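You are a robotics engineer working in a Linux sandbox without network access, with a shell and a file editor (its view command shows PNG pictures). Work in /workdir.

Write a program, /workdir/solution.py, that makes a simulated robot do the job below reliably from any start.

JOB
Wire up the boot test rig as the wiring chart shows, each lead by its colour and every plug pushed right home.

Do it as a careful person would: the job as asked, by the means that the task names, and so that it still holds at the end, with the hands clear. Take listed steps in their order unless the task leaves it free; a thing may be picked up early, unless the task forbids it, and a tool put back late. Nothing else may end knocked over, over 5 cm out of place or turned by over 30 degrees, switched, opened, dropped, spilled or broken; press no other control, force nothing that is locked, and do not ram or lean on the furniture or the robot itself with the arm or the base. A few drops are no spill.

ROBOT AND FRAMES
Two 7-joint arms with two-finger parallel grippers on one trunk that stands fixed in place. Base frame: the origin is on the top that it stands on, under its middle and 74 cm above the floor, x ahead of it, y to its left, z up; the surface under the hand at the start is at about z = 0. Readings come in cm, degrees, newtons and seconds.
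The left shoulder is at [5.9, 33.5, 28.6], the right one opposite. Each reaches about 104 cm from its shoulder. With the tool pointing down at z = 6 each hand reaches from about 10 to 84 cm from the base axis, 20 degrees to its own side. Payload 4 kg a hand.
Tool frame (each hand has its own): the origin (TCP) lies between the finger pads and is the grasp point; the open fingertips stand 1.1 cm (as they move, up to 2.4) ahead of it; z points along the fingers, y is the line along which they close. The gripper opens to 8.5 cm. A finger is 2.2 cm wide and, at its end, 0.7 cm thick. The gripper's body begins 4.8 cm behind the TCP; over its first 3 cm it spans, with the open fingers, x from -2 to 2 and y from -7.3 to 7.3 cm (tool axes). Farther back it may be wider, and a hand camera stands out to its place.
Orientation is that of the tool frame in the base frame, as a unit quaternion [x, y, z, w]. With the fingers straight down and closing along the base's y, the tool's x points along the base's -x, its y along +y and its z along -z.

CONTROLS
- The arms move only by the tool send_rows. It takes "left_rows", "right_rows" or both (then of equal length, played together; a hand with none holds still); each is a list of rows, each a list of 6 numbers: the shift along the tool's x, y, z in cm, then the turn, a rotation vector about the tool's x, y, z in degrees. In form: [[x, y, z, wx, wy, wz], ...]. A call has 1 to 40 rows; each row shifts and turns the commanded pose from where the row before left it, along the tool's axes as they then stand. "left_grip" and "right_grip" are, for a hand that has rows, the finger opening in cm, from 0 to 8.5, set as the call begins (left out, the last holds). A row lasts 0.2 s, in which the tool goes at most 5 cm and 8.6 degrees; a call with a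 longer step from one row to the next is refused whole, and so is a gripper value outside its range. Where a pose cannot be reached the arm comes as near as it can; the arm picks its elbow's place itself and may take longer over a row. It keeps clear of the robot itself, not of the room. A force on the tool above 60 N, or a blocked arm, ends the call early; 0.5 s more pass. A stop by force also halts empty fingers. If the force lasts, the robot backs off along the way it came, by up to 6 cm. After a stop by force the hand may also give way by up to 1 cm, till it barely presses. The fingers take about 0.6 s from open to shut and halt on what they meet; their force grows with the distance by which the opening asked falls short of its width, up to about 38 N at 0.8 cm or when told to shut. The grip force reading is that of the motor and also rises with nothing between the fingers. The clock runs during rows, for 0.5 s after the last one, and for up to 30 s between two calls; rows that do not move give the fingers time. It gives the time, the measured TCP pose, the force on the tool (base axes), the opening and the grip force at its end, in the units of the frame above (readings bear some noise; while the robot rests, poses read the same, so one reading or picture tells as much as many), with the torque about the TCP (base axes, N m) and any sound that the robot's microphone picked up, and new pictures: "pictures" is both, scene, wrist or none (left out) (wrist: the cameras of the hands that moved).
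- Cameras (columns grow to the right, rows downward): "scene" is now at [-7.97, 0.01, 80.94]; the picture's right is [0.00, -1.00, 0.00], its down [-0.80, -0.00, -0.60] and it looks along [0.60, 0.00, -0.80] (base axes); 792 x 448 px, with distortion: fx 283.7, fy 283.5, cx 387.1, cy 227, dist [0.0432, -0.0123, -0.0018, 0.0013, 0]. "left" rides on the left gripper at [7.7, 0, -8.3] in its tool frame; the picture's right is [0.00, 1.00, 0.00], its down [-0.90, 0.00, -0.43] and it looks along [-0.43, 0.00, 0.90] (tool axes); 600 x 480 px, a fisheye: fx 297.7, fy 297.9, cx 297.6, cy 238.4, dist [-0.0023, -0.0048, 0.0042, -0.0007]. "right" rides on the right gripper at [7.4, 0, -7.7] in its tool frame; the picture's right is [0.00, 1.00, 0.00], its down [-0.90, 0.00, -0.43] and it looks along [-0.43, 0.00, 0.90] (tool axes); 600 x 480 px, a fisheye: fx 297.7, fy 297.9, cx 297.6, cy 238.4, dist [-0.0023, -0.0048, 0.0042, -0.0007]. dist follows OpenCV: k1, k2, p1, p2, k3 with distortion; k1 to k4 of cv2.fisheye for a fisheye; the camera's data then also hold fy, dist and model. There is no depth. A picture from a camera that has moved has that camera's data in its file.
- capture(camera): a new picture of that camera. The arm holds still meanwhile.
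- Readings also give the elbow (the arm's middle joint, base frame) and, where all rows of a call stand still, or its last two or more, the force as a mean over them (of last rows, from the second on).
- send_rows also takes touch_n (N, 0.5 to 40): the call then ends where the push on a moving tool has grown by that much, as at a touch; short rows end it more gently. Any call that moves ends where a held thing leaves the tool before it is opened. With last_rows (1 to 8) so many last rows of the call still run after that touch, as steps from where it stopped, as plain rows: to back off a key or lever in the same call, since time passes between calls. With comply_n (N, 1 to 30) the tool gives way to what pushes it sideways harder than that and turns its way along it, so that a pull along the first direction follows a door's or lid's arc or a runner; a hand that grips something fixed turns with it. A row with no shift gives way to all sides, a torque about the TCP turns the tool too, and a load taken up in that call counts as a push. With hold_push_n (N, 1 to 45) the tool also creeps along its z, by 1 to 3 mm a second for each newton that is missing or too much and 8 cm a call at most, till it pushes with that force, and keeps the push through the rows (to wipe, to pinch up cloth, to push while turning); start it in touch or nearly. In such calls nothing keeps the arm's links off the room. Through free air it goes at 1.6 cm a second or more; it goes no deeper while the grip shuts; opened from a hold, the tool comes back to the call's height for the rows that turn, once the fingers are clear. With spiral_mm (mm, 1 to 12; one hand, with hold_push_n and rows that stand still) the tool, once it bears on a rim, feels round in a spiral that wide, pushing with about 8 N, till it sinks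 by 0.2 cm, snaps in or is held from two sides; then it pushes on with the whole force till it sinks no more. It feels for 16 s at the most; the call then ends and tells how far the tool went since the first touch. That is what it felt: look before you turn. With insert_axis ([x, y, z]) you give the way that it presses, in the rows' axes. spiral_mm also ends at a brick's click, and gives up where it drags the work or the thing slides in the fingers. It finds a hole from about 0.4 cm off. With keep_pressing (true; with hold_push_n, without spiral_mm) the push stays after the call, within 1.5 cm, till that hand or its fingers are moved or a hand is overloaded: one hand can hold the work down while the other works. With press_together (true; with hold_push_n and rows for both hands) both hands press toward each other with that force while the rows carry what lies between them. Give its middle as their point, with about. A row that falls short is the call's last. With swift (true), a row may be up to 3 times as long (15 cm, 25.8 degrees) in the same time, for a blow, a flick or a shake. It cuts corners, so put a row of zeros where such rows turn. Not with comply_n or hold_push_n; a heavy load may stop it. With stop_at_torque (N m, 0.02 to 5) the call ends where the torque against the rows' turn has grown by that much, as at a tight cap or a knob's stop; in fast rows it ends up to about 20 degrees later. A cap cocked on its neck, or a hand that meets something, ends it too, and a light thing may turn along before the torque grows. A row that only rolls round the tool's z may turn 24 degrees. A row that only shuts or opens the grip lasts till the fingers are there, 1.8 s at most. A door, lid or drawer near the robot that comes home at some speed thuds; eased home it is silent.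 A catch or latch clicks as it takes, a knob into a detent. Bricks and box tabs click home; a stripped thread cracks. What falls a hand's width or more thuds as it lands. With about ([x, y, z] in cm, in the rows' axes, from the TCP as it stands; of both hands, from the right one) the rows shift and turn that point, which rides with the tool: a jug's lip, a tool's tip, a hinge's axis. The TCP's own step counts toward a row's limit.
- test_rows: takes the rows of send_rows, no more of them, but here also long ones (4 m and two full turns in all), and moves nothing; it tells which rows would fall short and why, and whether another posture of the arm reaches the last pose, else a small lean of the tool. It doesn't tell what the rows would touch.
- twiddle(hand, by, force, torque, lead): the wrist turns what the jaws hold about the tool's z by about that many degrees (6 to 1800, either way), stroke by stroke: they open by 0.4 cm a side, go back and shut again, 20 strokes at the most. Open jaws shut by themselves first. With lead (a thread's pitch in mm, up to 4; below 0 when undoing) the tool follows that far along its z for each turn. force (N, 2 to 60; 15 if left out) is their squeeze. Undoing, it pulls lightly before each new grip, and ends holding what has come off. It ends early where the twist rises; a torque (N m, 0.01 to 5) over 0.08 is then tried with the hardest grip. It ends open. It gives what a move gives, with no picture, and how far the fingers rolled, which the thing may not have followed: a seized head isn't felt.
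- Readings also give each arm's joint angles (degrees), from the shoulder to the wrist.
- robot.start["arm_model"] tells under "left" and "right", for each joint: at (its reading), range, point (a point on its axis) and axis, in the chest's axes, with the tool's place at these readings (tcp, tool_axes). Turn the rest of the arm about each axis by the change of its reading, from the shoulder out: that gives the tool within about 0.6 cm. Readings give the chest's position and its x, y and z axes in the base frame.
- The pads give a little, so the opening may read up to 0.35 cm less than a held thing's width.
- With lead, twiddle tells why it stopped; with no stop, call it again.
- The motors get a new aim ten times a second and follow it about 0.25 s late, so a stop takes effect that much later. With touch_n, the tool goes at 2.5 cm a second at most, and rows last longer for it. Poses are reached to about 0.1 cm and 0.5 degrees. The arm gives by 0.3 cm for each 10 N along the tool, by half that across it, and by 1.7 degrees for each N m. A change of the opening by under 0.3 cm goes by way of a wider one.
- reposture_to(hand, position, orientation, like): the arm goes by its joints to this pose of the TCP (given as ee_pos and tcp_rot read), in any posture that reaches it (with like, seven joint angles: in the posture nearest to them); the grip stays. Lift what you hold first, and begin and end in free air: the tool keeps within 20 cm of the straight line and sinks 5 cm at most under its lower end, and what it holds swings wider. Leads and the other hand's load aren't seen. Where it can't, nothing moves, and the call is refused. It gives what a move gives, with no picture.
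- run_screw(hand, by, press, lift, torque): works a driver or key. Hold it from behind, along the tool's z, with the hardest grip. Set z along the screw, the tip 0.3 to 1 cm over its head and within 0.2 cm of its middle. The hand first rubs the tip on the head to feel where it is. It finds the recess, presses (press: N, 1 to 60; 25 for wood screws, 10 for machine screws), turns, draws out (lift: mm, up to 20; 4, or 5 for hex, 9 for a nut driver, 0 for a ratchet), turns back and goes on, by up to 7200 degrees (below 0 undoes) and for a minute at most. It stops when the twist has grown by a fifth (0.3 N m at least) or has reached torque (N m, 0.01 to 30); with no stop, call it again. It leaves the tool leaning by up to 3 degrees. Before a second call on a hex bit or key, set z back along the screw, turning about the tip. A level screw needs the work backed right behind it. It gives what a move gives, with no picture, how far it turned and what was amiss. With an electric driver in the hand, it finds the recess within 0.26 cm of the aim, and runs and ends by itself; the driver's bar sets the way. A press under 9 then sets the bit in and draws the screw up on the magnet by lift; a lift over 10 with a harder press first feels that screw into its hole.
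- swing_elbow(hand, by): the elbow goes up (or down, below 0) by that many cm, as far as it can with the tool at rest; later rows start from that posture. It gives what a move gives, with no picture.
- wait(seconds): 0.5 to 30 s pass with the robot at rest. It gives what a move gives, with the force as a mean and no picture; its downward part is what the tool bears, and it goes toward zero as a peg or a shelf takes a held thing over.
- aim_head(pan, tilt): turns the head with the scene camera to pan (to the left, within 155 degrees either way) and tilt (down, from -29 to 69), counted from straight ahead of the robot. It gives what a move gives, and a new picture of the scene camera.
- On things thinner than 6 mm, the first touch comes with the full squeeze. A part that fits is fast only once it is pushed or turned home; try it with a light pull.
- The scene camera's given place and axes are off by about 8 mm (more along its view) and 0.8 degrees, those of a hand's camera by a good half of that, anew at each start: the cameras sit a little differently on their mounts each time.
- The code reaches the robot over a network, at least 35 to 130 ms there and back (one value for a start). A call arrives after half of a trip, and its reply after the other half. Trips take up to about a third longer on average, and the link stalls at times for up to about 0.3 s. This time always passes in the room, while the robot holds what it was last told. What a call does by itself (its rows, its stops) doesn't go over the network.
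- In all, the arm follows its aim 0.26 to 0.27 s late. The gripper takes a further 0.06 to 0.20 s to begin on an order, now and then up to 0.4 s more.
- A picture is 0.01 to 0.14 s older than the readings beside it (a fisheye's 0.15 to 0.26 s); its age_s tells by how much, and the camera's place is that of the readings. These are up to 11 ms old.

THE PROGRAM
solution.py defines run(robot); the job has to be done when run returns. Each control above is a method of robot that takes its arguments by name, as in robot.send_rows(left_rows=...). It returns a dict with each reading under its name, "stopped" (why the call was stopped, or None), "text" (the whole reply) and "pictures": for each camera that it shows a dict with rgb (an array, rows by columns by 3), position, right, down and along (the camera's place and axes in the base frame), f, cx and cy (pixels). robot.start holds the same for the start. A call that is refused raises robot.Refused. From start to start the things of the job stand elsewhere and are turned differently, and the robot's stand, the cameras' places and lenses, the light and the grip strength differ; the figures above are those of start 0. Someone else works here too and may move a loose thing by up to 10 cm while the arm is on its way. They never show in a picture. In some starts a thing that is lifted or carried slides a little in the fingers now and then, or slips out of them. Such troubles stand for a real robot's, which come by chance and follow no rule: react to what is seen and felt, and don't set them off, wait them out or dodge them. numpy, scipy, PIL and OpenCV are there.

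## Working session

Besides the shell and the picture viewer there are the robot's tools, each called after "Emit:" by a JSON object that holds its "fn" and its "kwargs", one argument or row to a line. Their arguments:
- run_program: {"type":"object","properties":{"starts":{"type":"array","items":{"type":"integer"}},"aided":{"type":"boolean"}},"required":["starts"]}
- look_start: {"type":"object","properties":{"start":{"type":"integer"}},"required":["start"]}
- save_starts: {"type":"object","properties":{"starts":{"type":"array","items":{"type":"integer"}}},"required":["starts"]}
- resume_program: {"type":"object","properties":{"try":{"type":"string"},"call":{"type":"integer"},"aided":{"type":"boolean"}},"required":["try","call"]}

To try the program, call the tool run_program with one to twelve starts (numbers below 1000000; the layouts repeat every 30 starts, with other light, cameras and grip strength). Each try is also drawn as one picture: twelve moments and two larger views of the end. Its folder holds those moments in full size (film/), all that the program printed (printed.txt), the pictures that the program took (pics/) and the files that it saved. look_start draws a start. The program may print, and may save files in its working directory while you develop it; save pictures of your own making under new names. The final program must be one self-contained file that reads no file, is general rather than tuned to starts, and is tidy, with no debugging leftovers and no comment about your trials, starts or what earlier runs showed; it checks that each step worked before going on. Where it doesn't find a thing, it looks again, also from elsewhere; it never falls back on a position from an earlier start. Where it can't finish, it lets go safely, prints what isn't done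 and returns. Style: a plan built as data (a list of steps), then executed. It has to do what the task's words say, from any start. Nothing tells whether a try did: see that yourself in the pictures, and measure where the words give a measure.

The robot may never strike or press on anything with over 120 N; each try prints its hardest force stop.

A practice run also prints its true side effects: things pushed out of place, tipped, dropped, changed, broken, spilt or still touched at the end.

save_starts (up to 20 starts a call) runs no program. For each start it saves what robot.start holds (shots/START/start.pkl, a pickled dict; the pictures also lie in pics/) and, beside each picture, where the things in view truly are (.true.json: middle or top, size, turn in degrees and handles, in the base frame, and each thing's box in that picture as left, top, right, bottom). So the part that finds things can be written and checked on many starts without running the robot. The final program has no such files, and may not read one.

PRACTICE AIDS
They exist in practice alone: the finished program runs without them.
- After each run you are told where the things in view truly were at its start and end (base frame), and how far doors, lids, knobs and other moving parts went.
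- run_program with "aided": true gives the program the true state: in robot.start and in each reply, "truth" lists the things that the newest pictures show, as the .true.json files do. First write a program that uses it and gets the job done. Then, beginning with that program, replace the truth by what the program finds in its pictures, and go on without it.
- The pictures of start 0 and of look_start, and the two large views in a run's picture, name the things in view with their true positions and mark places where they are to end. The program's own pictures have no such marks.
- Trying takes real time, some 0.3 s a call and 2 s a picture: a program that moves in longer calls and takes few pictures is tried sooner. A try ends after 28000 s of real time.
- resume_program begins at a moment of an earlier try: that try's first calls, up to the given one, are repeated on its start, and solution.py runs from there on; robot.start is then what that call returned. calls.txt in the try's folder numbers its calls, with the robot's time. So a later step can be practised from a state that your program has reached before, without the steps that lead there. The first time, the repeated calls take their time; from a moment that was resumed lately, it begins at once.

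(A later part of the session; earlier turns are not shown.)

```bash
cd /workdir; cat src/c_plugs.py src/d_hand.py
```

```text
# ------------------------------------------------------------------------------------------------
# Finding the plugs

Plug = namedtuple('Plug', 'kind pose score')
Mark = namedtuple('Mark', 'map spots cover weight')


def rod(front, back, width, height, corner):
    """The corners of a bar along x with rounded edges."""
    angles = np.radians(np.arange(11.25, 360, 22.5))
    ring = np.stack([np.cos(angles), np.sin(angles)], -1)
    ring = np.sign(ring) * (np.array([width, height]) / 2 - corner) + ring * corner
    return np.array([(x, y, z) for x in (front, back) for y, z in ring])


def plug_parts(kind):
    """A plug's body, its sleeve, its first bit of cable, and the room that its pin takes."""
    shape = SHAPES[kind]
    sleeve_end = -shape.length - SLEEVE_LENGTH
    return [rod(0, -shape.length, shape.width, shape.height, shape.corner),
            rod(-shape.length, sleeve_end, SLEEVE_WIDTH, SLEEVE_WIDTH, SLEEVE_WIDTH / 2),
            rod(sleeve_end, sleeve_end - 1.2, CABLE_WIDTH, CABLE_WIDTH, CABLE_WIDTH / 2),
            rod(shape.pin + 0.2, 0.15, shape.width - 0.1, 0.6, 0.2)]


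def patch(xs, ys):
    """Points 0.2 apart all over a level rectangle."""
    x, y = np.meshgrid(*(np.linspace(low, high, 2 + int((high - low) / 0.2)) for low, high in (xs, ys)))
    return np.stack([x.ravel(), y.ravel(), np.zeros(x.size)], -1)


def fill(image, points, value):
    hull = cv2.convexHull(np.round(np.clip(points, -2e4, 2e4) * 16).astype(np.int32))
    cv2.fillConvexPoly(image, hull, value, shift=4)


def colour_shares(rgb, visible):
    """How far each spot differs from the bench around it toward each lead's colour and toward gold."""
    weight = np.repeat(visible[..., None], 3, -1).astype(np.float32)
    nearby = cv2.blur(rgb * weight, (81, 81)) / (cv2.blur(weight, (81, 81)) + 1e-6)
    small = cv2.resize(np.where(weight, rgb, nearby), None, fx=0.25, fy=0.25, interpolation=cv2.INTER_AREA)
    bench = cv2.medianBlur(np.round(np.clip(small, 0, 255)).astype(np.uint8), 17).astype(np.float32)
    bench = cv2.resize(cv2.blur(bench, (3, 3)), rgb.shape[1::-1])
    r, g, b = np.moveaxis((rgb + 2) / (bench + 2), -1, 0)
    red, blue = (r - g) / (r + g + b) / 0.25 - 0.15, (b - r) / (r + g + b) / 0.16 - 0.15
    grey = np.clip(1 - 2 * np.maximum(red, blue), 0, 1)
    headroom = np.clip(255 - bench, 6, 0.75 * bench + 6)
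    dark = np.clip(grey * (0.8 - np.maximum(r, b)) / 0.27, 0, 1)
    glint = cv2.getStructuringElement(cv2.MORPH_ELLIPSE, (7, 7))
    return {'red': red, 'blue': blue, 'gold': (g - b) / (r + g + b) / 0.07 - 0.15,
            'black': cv2.morphologyEx(dark, cv2.MORPH_CLOSE, glint),
            'white': grey * (((rgb - bench) / headroom)[..., :2].mean(-1) - 0.2) / 0.7}


class TopView:
    """A hand camera's picture laid flat on the bench, with a map for each lead's colour."""
    STEP, LEVEL = 0.08, 0.4

    def __init__(self, view, rig, fingers, feet):
        self.eye = view.camera.place
        self.corner = np.array([rig.place[0] + 10, self.eye[1] + self.eye[2], self.LEVEL])
        extent = np.array([2 * self.eye[2], self.corner[0] - self.eye[0] + 0.9 * self.eye[2]])
        spots = grid(self.corner, -LEFT * self.STEP, -AHEAD * self.STEP, *4 * (extent / self.STEP / 4).astype(int))
        pixels = view.project(spots)
        hand = np.zeros(view.rgb.shape[:2], np.uint8)
        fill(hand, view.project(fingers), 1)
        hidden = view.sample(pixels, cv2.dilate(hand, np.ones((7, 7), np.uint8))).astype(np.uint8)
        for box in BOXES.values():
            fill(hidden, self.cells(rig.apply([(x, y, z) for x in (-0.15, box.depth) for z in (0, box.height)
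                                               for y in (box.right - 0.2, box.left + 0.2)])), 1)
        for foot in feet:
            fill(hidden, self.cells(Pose(foot, turned(rise=90)).apply(rod(0, 14, 14, 14, 7))), 1)
        across = spots[..., 1] - rig.place[1]
        visible = view.shows(pixels, 8) & (hidden == 0) & (across > BENCH_RIGHT + 4) & (across < BENCH_LEFT - 4)
        self.visible = visible.astype(np.float32)
        self.maps = {colour: np.clip(share, 0, 1) * self.visible
                     for colour, share in colour_shares(view.sample(pixels), visible).items()}

    def cells(self, points):
        """Where points show in the maps, as column and row."""
        sight = np.asarray(points, float) - self.eye
        flat = self.eye + sight * (self.LEVEL - self.eye[2]) / np.minimum(sight[..., 2:], -1.0)
        return (self.corner - flat)[..., 1::-1] / self.STEP

    def spots(self, rows, columns):
        return self.corner - self.STEP * np.stack([rows, columns, np.zeros_like(rows)], -1)

    def read(self, image, points):
        return map_coordinates(image, np.moveaxis(self.cells(points)[..., ::-1], -1, 0), order=1)

    def blurred(self, image, by):
        return cv2.GaussianBlur(image, (0, 0), by / self.STEP)

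    def distance_to(self, marked):
        return self.STEP * cv2.distanceTransform((~marked).astype(np.uint8), cv2.DIST_L2, 3)

    def usable(self, colour):
        """Where a colour's map can be trusted: in view and not under another lead."""
        others = [self.maps[other] for other in CHART if other not in (colour, 'black')]
        return self.visible * np.clip(1.2 - 1.6 * np.maximum.reduce(others), 0, 1)

    def solid(self, colour):
        """Where a lead surely shows; the shadows beside other leads don't count as black."""
        if colour != 'black':
            return self.maps[colour] > 0.5
        return (self.maps[colour] > 0.85) & (self.distance_to(self.usable(colour) < 0.5) > 0.8)

    def outline(self, colour, kind, pose):
        """Spots on and around a plug at this pose, and how much of each the plug would cover."""
        parts = plug_parts(kind)
        if colour == 'white':  # its shaded sides and edges look like the bench
            parts[0][:, 1] *= 0.92
            parts[0][:, 2] = np.maximum(parts[0][:, 2], SHAPES[kind].height / 2 - 0.25)
        parts = [self.cells(pose.apply(part)) for part in parts]
        first = np.floor(np.concatenate(parts).min(0)) - 12
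        size = (np.concatenate(parts).max(0) + 12 - first).astype(int)[::-1]
        fine, pin = np.zeros(size * 4, np.float32), np.zeros(size, np.uint8)
        for part in parts[:3]:
            fill(fine, (part - first) * 4 + 1.5, 1.0)
        fill(pin, parts[3] - first, 1)
        cover = cv2.resize(fine, tuple(size[::-1].tolist()), interpolation=cv2.INTER_AREA)
        rows, columns = np.nonzero((self.distance_to(cover > 0.5) < 0.55) & ((pin == 0) | (cover > 0.9)))
        spots = self.spots(rows + first[1], columns + first[0])
        keep = (spots - self.spots(*parts[2].mean(0)[::-1])) @ pose.turn[:, 0] > 0
        return spots[keep], self.blurred(cover, 0.08)[rows, columns][keep]

    def marks(self, colour, kind, pose, usable):
        """What should show of a plug at this pose: its body in its colour, a banana's pin in gold."""
        spots, cover = self.outline(colour, kind, pose)
        marks = [Mark(self.maps[colour], spots, cover, self.read(usable, spots))]
        if kind == 'banana':
            flat = patch((0.6, 2.2), (-0.7, 0.7))
            outside = np.maximum(abs(flat[:, 1]) - 0.22, flat[:, 0] - SHAPES[kind].pin)
            spots = pose.apply(flat)
            marks.append(Mark(self.maps['gold'], spots, np.clip(0.5 - outside / 0.2, 0, 1),
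                              4 * self.read(usable, spots)))
        return marks

    def fit(self, colour, kind, pose, usable):
        """The plug near this pose that best matches the maps; its score is 1 at best."""
        def moved(values):
            return middle @ Pose((*values[:2], 0), turned(values[2] * 30)) @ middle.inverse()

        def misses(values):
            return np.concatenate([mark.weight * (self.read(mark.map, moved(values).apply(mark.spots)) - mark.cover)
                                   for mark in marks] + [values])

        for _ in range(2):
            marks, middle = self.marks(colour, kind, pose, usable), Pose(pose.apply(-1.6 * AHEAD))
            best = least_squares(misses, np.zeros(3), max_nfev=12)
            pose = moved(best.x) @ pose
        seen = sum(np.sum((mark.weight * mark.cover) ** 2) for mark in marks)
        return Plug(kind, pose, (seen - 2 * best.cost) / max(seen, 0.8 * np.sum(marks[0].cover ** 2)))

    def first_guess(self, colour, spot, banana):
        """The rough pose of a plug whose body shows at a spot, by its cable and its pin."""
        flat = patch((-4.8, 1.2), (-1.0, 1.0))
        plug = (flat[:, 0] < 0) & (abs(flat[:, 1]) < np.where(flat[:, 0] > -2.7, 0.7, 0.3))
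        pin = (flat[:, 0] > 0.3) & (abs(flat[:, 1]) < 0.3)
        guesses = [Pose(spot, turned(yaw)) @ Pose((ahead, aside, 0)) for yaw in range(0, 360, 10)
                   for ahead in np.arange(0.4, 2.5, 0.4) for aside in (-0.25, 0, 0.25)]
        spots = np.array([guess.apply(flat) for guess in guesses])
        misses = np.sum((self.read(self.maps[colour], spots) - plug) ** 2, -1)
        misses -= 3 * banana * self.read(self.maps['gold'], spots[:, pin]).sum(-1)
        return guesses[np.argmin(misses)].shifted(-UP * self.LEVEL)

    def loose_plugs(self, colour, kinds, seats):
        """A colour's plugs on the bench, clearest first, each as its fit for every one of kinds."""
        usable = self.usable(colour)
        for seat in seats:
            fill(usable, self.cells(seat.apply(rod(0, -4.0, 2.0, 1.4, 0.5))), 0.0)
        thick = self.blurred(self.maps[colour] * usable, 0.4)
        found = []
        while len(found) < 6 and thick.max() > 0.55:
            row, column = np.unravel_index(np.argmax(thick), thick.shape)
            cv2.circle(thick, (int(column), int(row)), round(1.8 / self.STEP), 0.0, -1)
            guess = self.first_guess(colour, self.spots(row, column), 'banana' in kinds)
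            fits = {kind: self.fit(colour, kind, guess.shifted(UP * SHAPES[kind].height / 2), usable) for kind in kinds}
            found.append((max(fits.values(), key=lambda fit: fit.score), fits))
        plugs, taken = [], []
        for best, fits in sorted(found, key=lambda entry: -entry[0].score):
            front, middle = best.pose.apply([0.4 * AHEAD, -1.6 * AHEAD])
            repeated = any(np.all(abs(other.apply(middle) + 2 * AHEAD)[:2] < (3.5, 0.9)) for other in taken)
            if best.score > 0.7 and self.read(self.visible, [front])[0] > 0.5 and not repeated:
                plugs.append(fits)
                taken.append(best.pose.inverse())
        return plugs

    def plug_in(self, colour, kind, seat):
        """The plug that sticks in a socket, however far, or None."""
        usable, fits = self.usable(colour), []
        for gap in np.arange(-0.3, SHAPES[kind].pin + 0.3, 0.1):
            for aside in (-0.15, 0.0, 0.15):
                pose = seat @ Pose((-gap, aside, 0))
                spots, cover = self.outline(colour, kind, pose)
                weight = self.read(usable, spots) ** 2
                miss = np.sum(weight * (self.read(self.maps[colour], spots) - cover) ** 2)
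                seen = np.sum(weight * cover ** 2)
                fits.append(Plug(kind, seat @ Pose(-gap * AHEAD), (seen - miss) / max(seen, 0.25 * np.sum(cover ** 2))))
        best = max(fits, key=lambda fit: fit.score)
        return best if best.score > 0.6 and best.pose.distance(seat) < SHAPES[kind].pin + 0.1 else None

    def cable_poses(self, colour):
        """Poses along the thin stretches of a lead, taken to lie on the bench, x along the cable."""
        smooth = self.blurred(self.maps[colour], 0.2)
        thin = self.distance_to(self.blurred(self.maps[colour], 0.4) > 0.68) > 1.3
        ridge = smooth * (thin & self.solid(colour) & (self.distance_to(self.visible < 0.5) > 1.0))
        down, across = np.gradient(smooth)
        slopes = [self.blurred(product, 0.5) for product in (across * across - down * down, -2 * across * down)]
        poses = []
        while ridge.max() > 0.4:
            row, column = np.unravel_index(np.argmax(ridge), ridge.shape)
            cv2.circle(ridge, (int(column), int(row)), round(0.9 / self.STEP), 0.0, -1)
            yaw = np.degrees(np.arctan2(slopes[1][row, column], slopes[0][row, column])) / 2
            spot = self.spots(row, column)
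            poses.append(Pose(spot + (self.eye - spot) * (CABLE_WIDTH / 2 - self.LEVEL) / self.eye[2], turned(yaw)))
        return poses


# ------------------------------------------------------------------------------------------------
# The hands

TIP = 2.36  # from the TCP to the tips of nearly shut fingers
PAD_HALF_WIDTH, FINGER_THICKNESS = 1.1, 0.8
REST_POSTURE = [-7.0, 13.0, -14.0, 53.0, 10.0, 104.0, 146.0]
STILL = [0.0] * 6


def hand_points(opening, fingers_only=False):
    """Points all over the hand and its camera, in the tool frame."""
    def part(*levels):
        return np.array([(side * x, y, z) for x, ys, z in levels for y in ys for side in (-1, 1)])

    inner = opening / 2
    parts = [part((1.15, (inner, inner + FINGER_THICKNESS), TIP), (1.15, (inner, inner + 1.3), -1.2)),
             part((1.4, (inner, inner + 2.4), -1.0), (1.4, (2.0, 6.6), -5.0), (1.4, (2.0, 7.0), -7.0)),
             part((2.0, (inner, inner + 1.8), -1.8), (2.0, (0.4, 2.4), -6.0))]
    parts += [corners * (1, -1, 1) for corners in parts]
    if not fingers_only:
        parts += [part((2.0, (-4.0, 4.0), -4.8), (3.0, (-7.3, 7.3), -7.8), (4.5, (-4.5, 4.5), -12.0)),
                  part((2.8, (-4.5, 4.5), -6.0), (2.8, (-4.5, 4.5), -12.0)) + 7.7 * AHEAD]
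    shares = np.linspace(0, 0.5, 4)[:, None, None, None]
    return np.concatenate([(shares * corners[:, None] + (1 - shares) * corners[None]).reshape(-1, 3)
                           for corners in parts])


def row_between(before, after):
    step = before.inverse() @ after
    return [*step.place.tolist(), *Rotation.from_matrix(step.turn).as_rotvec(degrees=True).tolist()]


class Hand:
    """One arm; readings is the newest reply, shared by both."""

    def __init__(self, robot, side, readings):
        self.robot, self.side, self.readings = robot, side, readings
        self.outward = 1.0 if side == 'left' else -1.0
        self.rest = Pose((50, 35 * self.outward, 53), fingers_down(30 * self.outward, 15))
        self.mount = None
        model = robot.start['arm_model'][side]
        chest = Pose(readings['chest position'], np.transpose(readings['chest axes']))
        self.shoulder = chest.apply(model['point'][1])
        self.wrist = -UP * np.linalg.norm(np.subtract(model['tcp'], model['point'][5]))

    def read(self, name):
        return self.readings[f'{self.side}_{name}']

    @property
    def pose(self):
        return Pose(self.read('ee_pos'), Rotation.from_quat(self.read('tcp_rot')).as_matrix())

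    def slack(self, poses, wall):
        """Roughly how many cm the arm keeps from its limits on the way through these poses.

        A hand turned inward of its arm makes the elbow swing out, on the right toward the wall.
        """
        wrists = np.array([pose.apply(self.wrist) for pose in poses])
        arms = np.linspace(wrists, np.append(wrists[1:], wrists[-1:], 0), 5) - self.shoulder
        spans = np.linalg.norm(arms, axis=-1)
        headings = (np.array([pose.yaw - 180 for pose in poses]) * self.outward + 90) % 360 - 90
        inward = np.degrees(np.arctan2(arms[0, :, 1] * self.outward, arms[0, :, 0])) - headings
        elbow = self.shoulder[1] + 0.4 * arms[0, :, 1].min() - 0.5 * max(0.0, inward.max() + 8)
        other_arm = np.linalg.norm((wrists - self.shoulder * (1, -1, 1))[:, :2], axis=1)
        return min(spans.min() - 25.5, 72.0 - spans.max(), other_arm.min() - 19.5, (42 - inward.max()) / 4,
                   170 - headings.max(), 170 - np.ptp(headings), elbow - wall - 9 if self.outward < 0 else 9)

    def reaches(self, poses):
        rows = [row_between(*pair) for pair in zip([self.pose, *poses], poses)]
        return 'fall short' not in self.robot.test_rows(**{f'{self.side}_rows': rows})['text']

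    def send(self, rows, grip=None, **options):
        options[f'{self.side}_rows'] = rows
        if grip is not None:
            options[f'{self.side}_grip'] = float(grip)
        reply = self.robot.send_rows(**options)
        self.readings.update(reply)
        return reply

    def go(self, poses, pace, grip=None, **options):
        """Heads through the poses at pace cm a row; returns why it was stopped, if it was."""
        way = [self.pose]
        for pose in poses:
            start = way[-1]
            count = int(np.ceil(max(start.distance(pose) / pace, start.angle(pose) / 7.0, 0.5)))
            way += [start.toward(pose, (i + 1) / count) for i in range(count)]
        rows = [row_between(*pair) for pair in zip(way, way[1:])]
        for first in range(0, len(rows), 40):
            stopped = self.send(rows[first:first + 40], grip, **options)['stopped']
            if stopped:
                return stopped
        return None

    def move(self, *poses, pace=4.0, **options):
        """Goes through the poses in free air."""
        stopped = self.go(poses, pace, **options)
        if stopped:
            raise Setback(f'the {self.side} arm was {stopped}')
        if self.pose.distance(poses[-1]) > 1.5 or self.pose.angle(poses[-1]) > 4:
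            raise Setback(f'the {self.side} arm fell short of its aim')

    def settle(self, pose, within):
        """Takes out what a move left of the way to a pose."""
        for _ in range(3):
            if self.pose.distance(pose) > within:
                self.move(self.pose.toward(pose, 0.8))

    def feel(self, pose, force, pace):
        """Creeps toward a pose until the push on the tool has grown by force; tells whether it did."""
        return bool(self.go([pose], pace, touch_n=force))

    def grip(self, opening):
        self.send([STILL], opening)
        return self.read('grip_width')

    def picture(self):
        return self.send([STILL], pictures='wrist')['pictures'][self.side]

    def park(self):
        """Rises out of the other arm's way and takes a posture that leaves every joint room."""
        here = self.pose
        raised = here.shifted(UP * max(0.0, 17 - here.place[2]))
        across = np.clip(here.place[1] * self.outward, 0, 33) * self.outward
        self.go([raised, Pose((42, across, 40), here.turn)], 4.8, grip=3.0)
        try:
            self.readings.update(self.robot.reposture_to(
                hand=self.side, position=self.rest.place.tolist(), like=REST_POSTURE,
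                orientation=Rotation.from_matrix(self.rest.turn).as_quat().tolist()))
        except self.robot.Refused:
            self.move(self.rest)
```

```bash
cd /workdir; cat src/e_job.py
```

```text
# ------------------------------------------------------------------------------------------------
# The job

Grasp = namedtuple('Grasp', 'hand tool way width')  # tool: its pose in the frame of what it holds
GRIP_BEHIND = 1.85  # from a plug's front to the middle of the pads
SPARE_OPENING = 1.0
CARRY_HEIGHT = 7.5
HOVER = 9.0 * UP
LEANS = (8, 5, 11, 2, 14, -1, 17, -4)  # fingers near upright get the deepest hold on a flat plug
SHIFT_LEANS = (0, 8, -8, 16, -16, 24, -24)
SURVEY_VIEWS = ((0, 0, 25, 0), (-3, -22, 12, -15), (-6, 22, 25, 10), (-12, 0, 8, 18), (-17, 0, 18, -10))


def tool_on(height, behind, lean, yaw=0.0):
    """The tool's pose in the frame of a thing that it holds with the fingertips on the bench."""
    turn = fingers_down(yaw, lean)
    lowest = PAD_HALF_WIDTH * abs(np.sin(np.radians(lean))) - height / 2
    return Pose(-behind * AHEAD - (TIP + lowest / np.cos(np.radians(lean))) * turn[:, 2], turn)


class Job:
    def __init__(self, robot):
        self.robot = robot
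        readings = dict(robot.start)
        self.hands = [Hand(robot, side, readings) for side in ('left', 'right')]
        self.feet = [np.zeros(3)] + [hand.shoulder * (1, 1, 0) for hand in self.hands]
        self.working = None
        self.rig = None
        self.last_seen = {}  # for a socket, the pose of the plug that belongs in it
        self.seated = set()
        self.tries = Counter()

    # ---- room

    def take_turn(self, hand):
        if self.working not in (None, hand):
            self.working.park()
        self.working = hand
        return hand

    def make_room(self):
        for hand in sorted(self.hands, key=lambda hand: -hand.outward * hand.pose.place[1]):
            hand.park()

    def clear_hands(self):
        self.take_turn(None)

    def seat(self, name):
        return self.rig @ Pose(socket_spot(name))

    def taken_seats(self, names=SOCKETS):
        return [self.seat(name) for name in names if name in self.seated]

    def clearance(self, points):
        """The least distance from points to the boxes and the plugs in them."""
        points = self.rig.inverse().apply(points)
        blocks = [((0, box.right, 0), (box.depth, box.left, box.height)) for box in BOXES.values()]
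        blocks += [socket_spot(name) + [(-4.5, -0.8, -0.8), (0, 0.8, 0.6)] for name in self.seated]
        return min(np.linalg.norm(np.clip(points, low, high) - points, axis=1).min() for low, high in blocks)

    def grasps(self, tool, way, width):
        """The grasps, with their slack, by which a held thing can go through these poses."""
        poses = [pose @ tool for pose in way]
        slacks = [(hand.slack(poses, self.rig.place[1] + BENCH_RIGHT), hand) for hand in self.hands]
        found = [(slack, Grasp(hand, tool, poses, width)) for slack, hand in slacks if slack > 0]
        body = hand_points(width + SPARE_OPENING) if found else None
        return found if found and all(self.clearance(pose.apply(body)) > 0.3 for pose in poses) else []

    def choose(self, grasps):
        """The first of these grasps that the robot confirms it can carry out."""
        for grasp in islice(grasps, 8):
            if self.take_turn(grasp.hand).reaches([grasp.way[0].shifted(1.5 * HOVER), *grasp.way]):
                return grasp
        return None

    # ---- looking

    def survey(self):
        """Finds the rig and the hand cameras' mounts."""
        heads = ((0, 58), (0, 48), (-15, 62), (15, 62))
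        roughs = (rough_rig(View(self.robot.aim_head(pan=pan, tilt=tilt)['pictures']['scene'])) for pan, tilt in heads)
        rough = next(filter(None, roughs), None)
        if rough is None:
            raise Setback('the rig is nowhere to be seen')
        pictures = []
        for hand in self.hands:
            self.take_turn(hand)
            for across, yaw, lean, roll in SURVEY_VIEWS:
                pose = Pose((rough.place[0] - 5, across * hand.outward, 13),
                            fingers_down(yaw * hand.outward, lean, roll * hand.outward))
                if hand.reaches([pose]):
                    hand.move(pose)
                    pictures.append((hand.side, hand.picture()))
        rig, mounts, agreeing = calibrate(pictures, rough)
        if min(agreeing.values()) < 10:
            raise Setback('too few sockets showed clearly')
        self.rig = rig
        for hand in self.hands:
            hand.mount = mounts[hand.side]

    def look(self, hand):
        view = View(hand.picture(), hand.mount)
        fingers = hand.pose.apply(hand_points(hand.read('grip_width'), fingers_only=True))
        return TopView(view, self.rig, fingers, self.feet)

    def overview(self, y, back=0.0, lean=-20):
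        """Looks down on the bench in front of the rig, about this y."""
        y = float(np.clip(y, max(-40, self.rig.place[1] + BENCH_RIGHT + 24), 40))
        hand = self.take_turn(max(self.hands, key=lambda hand: y * hand.outward + 28 * (hand is self.working)))
        turn = fingers_down(np.clip(y * hand.outward - 20, 0, 20) * hand.outward, lean)
        pose = Pose((self.rig.place[0] - 1 - back, y, 17 + max(0, back)), turn)
        raised = hand.pose.shifted(UP * max(0.0, 16 - hand.pose.place[2]))
        if not hand.reaches([raised, pose]):
            hand.park()
            raised = hand.pose
        hand.move(raised, pose, pace=4.8, grip=2.6)
        return self.look(hand)

    def loose_plugs(self, top, colour):
        """The loose plugs of a lead that a view shows, by the socket that each belongs in."""
        names = [name for name in CHART[colour] if name not in self.seated]
        kinds = [SOCKETS[name].kind for name in names]
        found = top.loose_plugs(colour, set(kinds), self.taken_seats())[:len(names)]

        def merit(pairs):
            plugs = [(fits[SOCKETS[name].kind], self.seat(name)) for name, fits in pairs]
            return sum(plug.score - 2e-5 * plug.pose.distance(seat) ** 2 for plug, seat in plugs)

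        pairs = max((list(zip(order, found)) for order in permutations(names)), key=merit)
        plugs = {name: fits[SOCKETS[name].kind] for name, fits in pairs}
        self.last_seen.update({name: plug.pose for name, plug in plugs.items()})
        return plugs

    def scan(self):
        """Notes where the leads lie."""
        sightings = {colour: [] for colour in CHART}
        for across in (-28, -3, 22):
            top = self.overview(self.rig.place[1] + across)
            for colour in CHART:
                sightings[colour].append(self.loose_plugs(top, colour))
        for found in sightings.values():
            best = max(found, key=lambda plugs: sum(plug.score for plug in plugs.values()))
            self.last_seen.update({name: plug.pose for name, plug in best.items()})

    def find(self, name):
        """A view that shows the plug for a socket, and that plug, whether loose or half in."""
        colour, seat = LEAD_OF[name], self.seat(name)
        y = 0.7 * self.last_seen.get(name, seat).place[1] + 0.3 * seat.place[1]
        tops = []
        for aside, back in ((0, 0), (8, -4), (-8, 5), (24, 3), (-24, 3), (-8, -4)):
            tops.append(self.overview(y + aside + 3 * (self.tries[name] % 3 - 1), back))
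            plug = self.loose_plugs(tops[-1], colour).get(name)
            if self.tries[name] > 1:
                plug = tops[-1].plug_in(colour, SOCKETS[name].kind, seat) or plug
            if plug:
                return tops[-1], plug
        return tops[0], None

    def crowding(self, top, colour, places, width):
        """For each of these grip places on a lead, whether a lead or the unseen is in the fingers' way."""
        reach = width / 2 + 0.3 + FINGER_THICKNESS
        flat = patch((-1.3, 1.3), (-reach, reach))
        points = np.array([place.apply(flat) for place in places])
        crowded = top.read(top.visible, points).mean(-1) < 0.7
        for other, names in CHART.items():
            hanging = np.interp(self.rig.place[0] - points[..., :1], (4, 15), (SOCKET_HEIGHT - 0.5, 0)) * UP
            solid = top.solid(other).astype(np.float32)
            counted = abs(flat[:, 1]) > width / 2 + 0.6 if other == colour else np.ones(len(flat))
            for level in (points, points + hanging)[:1 + (other != colour and not self.seated.isdisjoint(names))]:
                crowded |= top.read(solid, level) @ counted > 3
        return crowded

    # ---- handling

    def take(self, hand, pose, width):
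        """Closes on a thing with the fingertips on the bench; False if they can't get down there.

        The fingers narrow just above the bench, so that they come down inside any cable nearby.
        Where they catch on the thing's own edge, a nudge from both sides centres it.
        """
        above = pose.shifted(UP * 1.4)
        hand.move(pose.shifted(UP * 6), above, pace=2.0, grip=width + SPARE_OPENING)
        hand.settle(above, 0.2)
        hand.feel(pose.shifted(UP * 0.4), 3, 0.25)
        for openings in ([width + 0.3], [width, width + 0.35]):
            for opening in openings:
                hand.grip(opening)
            hand.feel(pose.shifted(-UP * 0.4), 4, 0.15)
            if hand.pose.place[2] - pose.place[2] < 0.14:
                self.squeeze(hand, width)
                return True
        self.let_go(hand, width)
        return False

    def squeeze(self, hand, width):
        felt = hand.grip(0)
        if abs(felt - width) > (0.14 if width > CABLE_WIDTH else 0.35):
            self.let_go(hand, max(felt, width))
            raise Setback(f'the fingers closed to {felt} cm on what should be {width} cm wide')

    def let_go(self, hand, width):
        hand.grip(width + SPARE_OPENING)
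        hand.go([hand.pose.shifted(UP * 8 - AHEAD * 0.6)], 2.0)

    def put_down(self, hand, pose, width):
        hand.feel(pose.shifted(UP * 0.7), 8, 1.0)
        hand.feel(hand.pose.shifted(-UP * 0.8), 3, 0.2)
        self.let_go(hand, width)

    def way_to_socket(self, kind, pose, name):
        """The poses through which a plug goes from the bench into its socket."""
        seat, pin = self.seat(name), SHAPES[kind].pin
        from_face = -self.rig.inverse().apply(pose.apply(AHEAD * pin))[0]
        lifted = pose.shifted(UP * (CARRY_HEIGHT - pose.place[2]) - AHEAD * max(0.0, 4 - from_face))
        ready = seat @ Pose(-AHEAD * (pin + 0.4))
        above = ready.shifted(UP * (CARRY_HEIGHT - SOCKET_HEIGHT) - AHEAD * 0.4)
        return [pose, pose.toward(lifted, 0.5), lifted, lifted.toward(above, 0.5), above, ready, seat]

    def plugging_grasps(self, kind, pose, name):
        """The grasps that take a plug from this pose right into its socket, best first."""
        shape, way = SHAPES[kind], self.way_to_socket(kind, pose, name)
        if min(self.clearance(step.apply(rod(shape.pin, 0, 1, 1, 0.2))) for step in way[1:3]) < 0.2:
            return []
        rated = [(rank / 3 + max(0, 3 - slack) + (grasp.hand is not self.working), grasp)
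                 for rank, lean in enumerate(LEANS)
                 for slack, grasp in self.grasps(tool_on(shape.height, GRIP_BEHIND, lean), way, shape.width)]
        return [grasp for _, grasp in sorted(rated, key=lambda entry: entry[0])]

    def connect(self, name):
        """Takes the plug for a socket there, or first to a place from where that can be done."""
        self.tries[name] += 1
        colour, kind = LEAD_OF[name], SOCKETS[name].kind
        shape = SHAPES[kind]
        top, plug = self.find(name)
        if plug is None:
            self.shift(top, name, self.last_seen.get(name, self.seat(name)), by_cable=True)
            raise Setback('its plug is nowhere to be seen')
        if plug.pose.place[2] > SOCKET_HEIGHT / 2:
            return self.push_again(plug, name)
        grasp = self.choose(self.plugging_grasps(kind, plug.pose, name))
        if grasp is None:
            self.shift(top, name, plug.pose, by_cable=False)
            raise Setback('its plug lay out of reach')
        hand = grasp.hand
        hand.move(grasp.way[0].shifted(1.5 * HOVER), grasp.way[0].shifted(HOVER), grip=shape.width + SPARE_OPENING)
        close = self.look(hand)
        poses = [fits[kind].pose for fits in close.loose_plugs(colour, [kind], self.taken_seats())]
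        pose = next((pose for pose in poses if pose.distance(plug.pose) < 1.2 and pose.angle(plug.pose) < 12), None)
        if pose is None:
            raise Setback("its plug wasn't where it had been seen")
        wary = self.tries[name] < 4
        crowded = wary and self.crowding(close, colour, [pose @ Pose(-GRIP_BEHIND * AHEAD)], shape.width)[0]
        if crowded or not self.take(hand, pose @ grasp.tool, shape.width):
            self.shift(top, name, pose, by_cable=True)
            raise Setback("something lay in the fingers' way")
        taken_at = hand.pose
        held = taken_at.inverse() @ pose
        held = Pose(held.place * (1, 0, 1), grasp.tool.turn.T)
        way = [step @ held.inverse() for step in self.way_to_socket(kind, pose, name)]
        try:
            hand.move(*way[1:-1], pace=2.0, touch_n=10)
            hand.settle(way[-2], 0.1)
            self.push_home(hand, held, name)
        except Setback:
            self.give_back(hand, name, held, taken_at)
            raise

    def push_home(self, hand, held, name):
        """Pushes the held plug in until it snaps, tries it with a light pull and lets go."""
        seat, width = self.seat(name), SHAPES[SOCKETS[name].kind].width
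        inward = seat.turn[:, 0]
        reply = hand.send([STILL] * 2, hold_push_n=25, spiral_mm=5, insert_axis=(inward @ hand.pose.turn).tolist())
        gap = -(seat.inverse() @ hand.pose @ held).place[0]
        if hand.read('grip_width') < width - 0.3:
            raise Setback('its plug slipped out of the fingers')
        maybe_home_before = self.tries[name] > 1 and gap < 0.2
        if 'snap' not in str(reply.get('heard')) and not maybe_home_before:
            raise Setback(f"its plug didn't snap in and stopped {gap:.1f} cm short")
        if not hand.feel(hand.pose.shifted(-inward * 0.6), 3, 0.05):
            raise Setback("its plug didn't hold against a light pull")
        self.seated.add(name)
        self.let_go(hand, width)

    def give_back(self, hand, name, held, taken_at):
        """After a mishap, lays the plug down where it came from, if the fingers still hold it."""
        if name in self.seated:
            return
        if hand.read('grip_width') > 0.5:
            if self.seat(name).distance(hand.pose @ held) < 4:
                hand.feel(hand.pose.shifted(-AHEAD * 2.5), 30, 0.5)
            over = taken_at.shifted(UP * max(1.0, hand.pose.place[2] - taken_at.place[2]))
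            hand.feel(over, 10, 2.0)
            self.put_down(hand, Pose((*hand.pose.place[:2], taken_at.place[2]), hand.pose.turn), hand.read('grip_width'))
        self.last_seen[name] = hand.pose @ held

    def push_again(self, plug, name):
        """Grips a plug that sticks in its socket and pushes it home."""
        shape = SHAPES[plug.kind]
        way = [plug.pose, self.seat(name)]
        grasp = self.choose(grasp for lean in LEANS
                            for _, grasp in self.grasps(tool_on(1.4, GRIP_BEHIND + 0.2, lean), way, shape.width))
        if grasp is None:
            raise Setback("its plug can't be reached in the socket")
        hand, pose = grasp.hand, grasp.way[0]
        hand.move(pose.shifted(HOVER), pose.shifted(UP * 2), pace=2.0, grip=shape.width + SPARE_OPENING)
        hand.move(pose, pace=0.4, touch_n=3)
        self.squeeze(hand, shape.width)
        held = hand.pose.inverse() @ plug.pose
        try:
            self.push_home(hand, held, name)
        except Setback:
            self.give_back(hand, name, held, Pose(pose.place - AHEAD * 5 - UP * (SOCKET_HEIGHT - 0.7), pose.turn))
            raise

    def clear_places(self, top, name, pose):
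        """Free places near a plug from where it could go right into its socket, nearest first."""
        colour, kind = LEAD_OF[name], SOCKETS[name].kind
        anchors = self.taken_seats(CHART[colour])
        places = [Pose((pose.place[0] + x, pose.place[1] + y, SHAPES[kind].height / 2), turned(pose.yaw * share))
                  for x in range(-16, 17, 2) for y in range(-16, 17, 2) for share in (0, 0.5, 1) if np.hypot(x, y) > 3.5]
        places = [place for place in places if place.place[0] < self.rig.place[0] - 4
                  and all(place.distance(anchor) < 22 for anchor in anchors)]
        crowded = self.crowding(top, colour, [place @ Pose(-GRIP_BEHIND * AHEAD) for place in places], 4.0)
        order = np.argsort([place.distance(pose) + abs(place.yaw) / 20 + 15 * full for place, full in zip(places, crowded)])
        for place in (places[index] for index in order):
            room = [place.shifted(by) for by in (AHEAD, -AHEAD, LEFT, -LEFT)]
            if all(self.plugging_grasps(kind, near, name) for near in room):
                yield place

    def shift(self, top, name, pose, by_cable):
        """Moves a plug to a better place, held by its body or else drawn along by its cable."""
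        colour, shape = LEAD_OF[name], SHAPES[SOCKETS[name].kind]
        anchors = self.taken_seats(CHART[colour])
        rear = pose @ Pose(-4 * AHEAD)
        cable = sorted((spot for spot in top.cable_poses(colour) if all(spot.distance(a) > 12 for a in anchors)), key=rear.distance)
        holds = [(pose @ Pose(-GRIP_BEHIND * AHEAD), shape.width, shape.height)][by_cable:]
        holds += [(spot, CABLE_WIDTH, CABLE_WIDTH) for spot in cable[:12]]
        holds = [hold for hold in holds if not self.crowding(top, colour, [hold[0]], hold[1] + 0.4)[0]]
        places = list(islice(self.clear_places(top, name, pose), 12))

        def options():
            for spot, width, height in holds:
                lift = UP * (0.8 if width == CABLE_WIDTH else 2.0)
                for place in places:
                    end = place @ Pose((*pose.place[:2], place.place[2]), turned(pose.yaw)).inverse() @ spot
                    way = [spot, spot.shifted(lift), spot.toward(end, 0.5).shifted(lift), end.shifted(lift), end]
                    found = [entry for lean in SHIFT_LEANS for yaw in (0, 180)
                             for entry in self.grasps(tool_on(height, 0, lean, yaw), way, width)]
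                    if found:
                        yield next((grasp for slack, grasp in found if slack > 1.5), found[0][1])

        grasp = self.choose(options())
        if grasp is None:
            raise Setback("its plug can't be got at")
        hand, width = grasp.hand, grasp.width
        hand.move(grasp.way[0].shifted(1.5 * HOVER))
        if self.take(hand, grasp.way[0], width):
            hand.go(grasp.way[1:-1], 2.0, touch_n=6)
            self.put_down(hand, Pose((*hand.pose.place[:2], grasp.way[0].place[2]), hand.pose.turn), width)

    def shows_home(self, top, name):
        seat = self.seat(name)
        plug = abs(seat.place[1] - top.eye[1]) < 12 and top.plug_in(LEAD_OF[name], SOCKETS[name].kind, seat)
        return bool(plug) and plug.pose.distance(seat) < 0.35

    def inspect(self):
        """Looks at every seated plug; one that has come out, or partly out, counts as loose again."""
        doubtful = set(self.seated)
        for name in SOCKETS:
            for aside in (-7, 0, 5):
                if name in doubtful:
                    top = self.overview(self.seat(name).place[1] + aside, back=-4, lean=-5)
                    doubtful = {other for other in doubtful if not self.shows_home(top, other)}
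        self.seated -= doubtful

    def steady(self):
        """After a setback, opens the working hand and lifts it clear."""
        if self.working:
            self.working.grip(max(2.6, self.working.read('grip_width')))
            self.working.go([self.working.pose.shifted(UP * max(0.0, 11 - self.working.pose.place[2]))], 2.0)

    def socket_order(self):
        """The open sockets, in an order in which a plugged lead seldom hangs over a loose plug."""
        lying = {name: self.rig.inverse().apply(self.last_seen.get(name, self.seat(name)).apply(-GRIP_BEHIND * AHEAD))
                 for name in SOCKETS if name not in self.seated}

        def hindrance(first, later):
            left, right = (SOCKETS[name].y for name in CHART[first])
            corners = np.array([(0, left), (-10, left), (-15, (left + right) / 2), (-10, right), (0, right)])
            loop = np.linspace(corners[:-1], corners[1:], 12).reshape(-1, 2)
            return sum(max(0.0, 1 - np.linalg.norm(loop - lying[name][:2], axis=1).min() / 5) ** 2
                       for name in CHART[later] if name in lying)

        def cost(order):
            middles = [SOCKETS[CHART[colour][0]].y for colour in order]
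            return sum(hindrance(*pair) for pair in combinations(order, 2)) + 1e-3 * np.abs(np.diff([20, *middles])).sum()

        names = []
        for colour in min(permutations(CHART), key=cost):
            ends = [name for name in CHART[colour] if name in lying]
            lies_left = sum(lying[name][1] - SOCKETS[name].y for name in ends) > 0
            names += ends[::-1] if lies_left else ends
        return names


# ------------------------------------------------------------------------------------------------
# The plan

Step = namedtuple('Step', 'title action arguments tries')
ROUNDS = 3


def carry_out(job, plan):
    """Does the steps in turn, each until it works or its tries are used up; tells whether all worked."""
    worked = 0
    for step in plan:
        for _ in range(step.tries):
            try:
                step.action(*step.arguments)
                worked += 1
                break
            except (Setback, job.robot.Refused) as setback:
                print(f'{step.title}: {setback}')
                job.steady()
    return worked == len(plan)


def run(robot):
    job = Job(robot)
    preparation = [Step('Make room', job.make_room, (), 2), Step('Find the rig', job.survey, (), 3)]
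    carry_out(job, preparation)
    if job.rig:
        carry_out(job, [Step('Find the leads', job.scan, (), 2)])
        for _ in range(ROUNDS):
            wiring = [Step(f'Plug {LEAD_OF[name]} into {name}', job.connect, (name,), 5) for name in job.socket_order()]
            if wiring:
                carry_out(job, wiring + [Step('Look the plugs over', job.inspect, (), 2)])
    carry_out(job, [Step('Clear the hands', job.clear_hands, (), 2)])
    undone = [f'{LEAD_OF[name]} in {name}' for name in SOCKETS if name not in job.seated]
    print('Not done: ' + ', '.join(undone) if undone else 'All eight plugs are home.')
```

```bash
cd /workdir; ls runs; ls runs/016_start40 | head -100; sed -n 170,275p runs/016_start40/printed.txt | cut -c1-220
```

```text
002_start1
004_start0
005_start0
006_start0
007_start0
008_start1
008_start2
008_start7
009_start7
010_start7
011_start7
012_start7
013_start0
014_start0
015_start15
015_start18
015_start2
015_start22
015_start7
015_start8
016_start33
016_start36
016_start40
016_start44
016_start46
016_start47
016_start51
016_start53
016_start54
016_start56
016_start58
016_start59
calls.txt
film
film.png
pics
printed.txt
snap_001.pkl
snap_002.pkl
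snap_003.pkl
snap_004.pkl
snap_005.pkl
snap_006.pkl
snap_007.pkl
snap_008.pkl
snap_009.pkl
snap_010.pkl
snap_011.pkl
snap_012.pkl
snap_013.pkl
snap_014.pkl
snap_015.pkl
snap_016.pkl
snap_017.pkl
snap_018.pkl
snap_019.pkl
snap_020.pkl
snap_021.pkl
snap_022.pkl
snap_023.pkl
snap_024.pkl
snap_025.pkl
snap_026.pkl
snap_027.pkl
snap_028.pkl
snap_029.pkl
snap_030.pkl
snap_031.pkl
snap_032.pkl
snap_033.pkl
snap_034.pkl
snap_035.pkl
snap_036.pkl
snap_037.pkl
snap_038.pkl
snap_039.pkl
snap_040.pkl
snap_041.pkl
snap_042.pkl
snap_043.pkl
snap_044.pkl
snap_045.pkl
snap_046.pkl
snap_047.pkl
snap_048.pkl
snap_049.pkl
snap_050.pkl
snap_051.pkl
solution.py
      .  231.0 r n4 [23.6  29.76  2.55] yaw -7 w 0.6 F [ 1.2 -0.3  2.6] q [ 60  67 -28  52  20  67  92]
      .  232.3 r n1 [23.59 29.79  2.56] yaw -7 w 1.41 F [1.  0.6 1.9] q [ 60  67 -29  51  20  67  92]
      .  234.0 r n5 [23.01 29.61 10.47] yaw -6 w 1.41 F [-0.4 -0.1  0.4] q [ 61  62 -30  49  18  75  92]
Plug black into tester -: its plug lay out of reach
   > steady 
      .  235.2 r n1 [23.01 29.66 10.52] yaw -6 w 2.59 F [ 0.3  0.2 -0.3] q [ 61  62 -30  48  18  76  92]
      .  236.1 r n1 [22.98 29.64 10.98] yaw -6 w 2.59 F [ 0.3  0.7 -0.1] q [ 61  61 -30  48  18  76  92]
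   > connect tester - 
   > overview 29.329100453193767 
   > park right
      .  239.8 r n11 [42.11  0.27 39.78] yaw -6 w 3.0 F [ 0.3 -0.5  0.4] q [ 24  34 -36  49  12 106 121]
      .  245.0 l n10 [33.79 29.12 17.22] yaw 9 w 2.61 F [ 1.   0.2 -0.1] q [-10  23 -17 111   1  66 163]
      .  245.8 l n1 [33.82 29.14 17.26] yaw 9 w 2.61 F [ 0.6 -1.2 -0.2] q [-10  23 -17 111   1  66 163] SNAP 20
   > loose_plugs black 
     plug tester - banana [27.56 29.27  0.6 ] -8 score 0.96 true banana err [-0.03 -0.01  0.  ] -1.3 tilt 90
     plug supply - banana [32.59 40.12  0.6 ] -5 score 0.96 true banana err [-0.1   0.01  0.  ] 0.7 tilt 90
   > plug_in black banana 
     in socket black None
   > park left
      .  248.4 l n7 [41.97 29.18 39.86] yaw 9 w 3.0 F [-0.1 -0.6  0. ] q [ -9  22 -19  67   0 111 161]
      .  256.0 r n22 [25.79 29.4  11.16] yaw -8 w 2.19 F [0.  0.5 0.3] q [ 62  61 -30  48  26  76  88]
      .  256.9 r n1 [25.79 29.4  11.16] yaw -8 w 2.19 F [-0.3 -0.5  0. ] q [ 62  61 -30  48  26  76  88] SNAP 21
   > take 1.2 
      .  258.9 r n5 [25.86 29.67  3.94] yaw -8 w 2.19 F [ 0.5 -0.3 -0.2] q [ 62  65 -29  52  27  68  86]
      .  260.2 r n1 [25.83 29.52  3.74] yaw -8 w 2.19 F [-0.7 -0.8  0.4] q [ 62  66 -29  52  27  68  87]
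      .  261.6 r n4 [25.82 29.42  2.76] yaw -8 w 2.19 F [-0.2 -0.1 -0.5] q [ 61  66 -28  53  27  67  86]
      .  262.7 r n1 [25.82 29.41  2.77] yaw -8 w 1.46 F [-0.2  0.2  0.6] q [ 61  66 -28  53  27  67  86]
      .  264.6 r n6 [25.81 29.53  2.45] yaw -8 w 1.46 F [0.2 0.2 0.3] q [ 62  66 -28  52  27  66  86] STOP stopped in row 6 (right hand): the force on the tool changed by as muc
      .  265.7 r n1 [25.81 29.43  2.44] yaw -8 w 1.21 F [-0.5  0.2 -0.6] q [ 62  66 -28  53  28  66  86]
     took True aim [25.77 29.54  2.38]
      .  276.3 r n14 [31.14 15.17  6.9 ] yaw -0 w 1.21 F [-0.4 -0.4 -0.3] q [ 44  51 -32  82  29  56  96]
      .  277.1 r n1 [31.27 15.04  6.85] yaw -0 w 1.21 F [-1.1  0.2 -0.6] q [ 44  51 -32  82  29  56  96]
   > push_home tester - 
      .  282.0 r n2 [33.36 15.04  6.9 ] yaw -0 w 1.21 F [-0.6 -0.4  1. ] q [ 41  54 -34  76  27  61 102] STOP stopped in row 2 (right hand): it sank and bears again, or is held fro HEARD snap TEXT time: 282.0 | left_ee_p
      .  283.6 r n12 [33.36 15.03  6.9 ] yaw 0 w 1.21 F [ 0.8 -0.3  0.3] q [ 41  54 -34  76  27  61 102] STOP stopped in row 5 (right hand): the force on the tool changed by as muc
      .  284.7 r n1 [33.35 15.07  6.89] yaw -0 w 2.24 F [-0.1  0.  -1. ] q [ 41  54 -34  76  27  61 102]
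      .  286.3 r n5 [32.8  15.08 14.92] yaw 0 w 2.24 F [ 0.5 -1.1 -1. ] q [ 40  48 -37  72  24  70 104]
   > connect supply - 
   > overview 37.6568917977126 
   > park right
      .  289.4 r n8 [41.94 -0.19 40.04] yaw 0 w 3.03 F [ 0.8 -0.6  0. ] q [ 23  33 -41  51  18 106 125]
      .  294.6 l n10 [33.97 37.41 16.92] yaw 18 w 2.6 F [ 0.3  0.3 -0.8] q [-21  23 -13 110   2  67 170]
      .  295.4 l n1 [33.97 37.41 16.96] yaw 18 w 2.6 F [ 0.2 -0.3 -0.9] q [-21  23 -13 111   2  67 170] SNAP 22
   > loose_plugs black 
     plug supply - banana [31.65 40.    0.6 ] 52 score 0.91 true banana err [0.03 0.02 0.  ] 1.9 tilt 90
   > shift supply - by_cable=False 
Plug black into supply -: its plug can't be got at
   > steady 
      .  297.3 l n1 [33.97 37.41 16.96] yaw 18 w 2.6 F [-0.8  0.3  0.4] q [-21  23 -13 111   2  67 170]
      .  298.2 l n1 [33.97 37.41 16.96] yaw 18 w 2.6 F [-0.6  0.  -0.5] q [-21  23 -13 111   2  67 170]
   > connect supply - 
   > overview 40.573475294477 
      .  299.4 l n2 [33.96 40.12 16.97] yaw 20 w 2.6 F [-0.3 -0.3  0.3] q [-25  24 -11 110   2  67 172]
      .  300.3 l n1 [33.97 40.1  16.97] yaw 20 w 2.6 F [ 0.1 -0.1  0. ] q [-25  24 -11 110   2  67 172] SNAP 23
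   > loose_plugs black 
     plug supply - banana [31.63 39.98  0.6 ] 51 score 0.92 true banana err [0.   0.02 0.  ] 1.4 tilt 90
   > plug_in black banana 
     in socket black None
   > shift supply - by_cable=False 
Plug black into supply -: its plug can't be got at
   > steady 
      .  302.3 l n1 [33.97 40.1  16.97] yaw 20 w 2.6 F [-0.3 -0.2  0.2] q [-25  24 -11 110   2  67 172]
      .  303.2 l n1 [33.98 40.1  16.97] yaw 20 w 2.6 F [-0.1  0.7 -0.1] q [-25  24 -11 110   2  67 172]
   > connect supply - 
   > overview 34.56063550575771 
      .  304.7 l n3 [33.8  34.62 17.13] yaw 14 w 2.6 F [ 0.4 -0.5 -0.6] q [-18  22 -15 111   2  67 168]
      .  305.6 l n1 [33.79 34.66 17.1 ] yaw 14 w 2.6 F [ 0.3  0.2 -0.1] q [-18  22 -15 111   2  66 168] SNAP 24
   > loose_plugs black 
     plug supply - banana [31.63 39.95  0.6 ] 52 score 0.90 true banana err [-0.02  0.    0.  ] 2.4 tilt 90
   > plug_in black banana 
     in socket black None
   > shift supply - by_cable=False 
Plug black into supply -: its plug can't be got at
   > steady 
      .  307.5 l n1 [33.79 34.66 17.11] yaw 14 w 2.6 F [ 0.2 -0.5  0.3] q [-18  22 -15 111   2  66 168]
      .  308.4 l n1 [33.79 34.66 17.11] yaw 14 w 2.6 F [ 0.5  0.1 -0.1] q [-18  22 -15 111   2  66 168]
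   > connect supply - 
   > overview 37.53782080204506 
      .  309.6 l n2 [34.08 37.54 17.08] yaw 17 w 2.6 F [-0.1  0.5 -0.4] q [-22  23 -14 110   2  67 170]
      .  310.5 l n1 [34.05 37.53 17.05] yaw 17 w 2.6 F [0.2 0.1 0.1] q [-22  23 -14 110   2  67 170] SNAP 25
   > loose_plugs black 
     plug supply - banana [31.64 39.97  0.6 ] 52 score 0.91 true banana err [0.   0.01 0.  ] 1.9 tilt 90
   > plug_in black banana 
     in socket black None
   > shift supply - by_cable=False 
Plug black into supply -: its plug can't be got at
   > steady 
      .  312.3 l n1 [34.05 37.53 17.04] yaw 17 w 2.6 F [ 0.4 -0.3 -0.3] q [-22  23 -14 110   2  67 170]
      .  313.2 l n1 [34.05 37.53 17.05] yaw 17 w 2.6 F [-0.2  0.4 -0.6] q [-22  23 -14 110   2  67 170]
   > connect supply - 
   > overview 40.55359383377095 
      .  314.4 l n2 [33.98 40.05 17.04] yaw 20 w 2.6 F [ 0.4  0.3 -0.6] q [-25  24 -12 110   2  67 172]
      .  315.3 l n1 [34.01 40.02 17.05] yaw 20 w 2.6 F [ 0.3 -0.7  0.3] q [-25  24 -12 110   3  67 171] SNAP 26
   > loose_plugs black 
     plug supply - banana [31.63 39.94  0.6 ] 51 score 0.94 true banana err [-0.03 -0.    0.  ] 1.4 tilt 90
   > plug_in black banana 
     in socket black None
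   > shift supply - by_cable=False 
Plug black into supply -: its plug can't be got at
   > steady 
      .  317.1 l n1 [34.   40.02 17.05] yaw 20 w 2.6 F [0.1 0.6 0. ] q [-25  24 -12 110   3  67 171]
      .  318.0 l n1 [34.   40.02 17.05] yaw 20 w 2.6 F [-0.3 -0.3  0. ] q [-25  24 -12 110   3  67 171]
   > connect meter OUT 
   > overview -4.545551711344075 
      .  321.8 l n11 [34.14 -4.41 16.88] yaw 0 w 2.6 F [-0.8  0.1 -0.4] q [ 30  42 -24  80   0  74 129]
      .  323.4 l n1 [34.14 -4.51 16.89] yaw 0 w 2.6 F [-0.2  0.3  0.5] q [ 31  42 -24  80   0  75 129] SNAP 27
```

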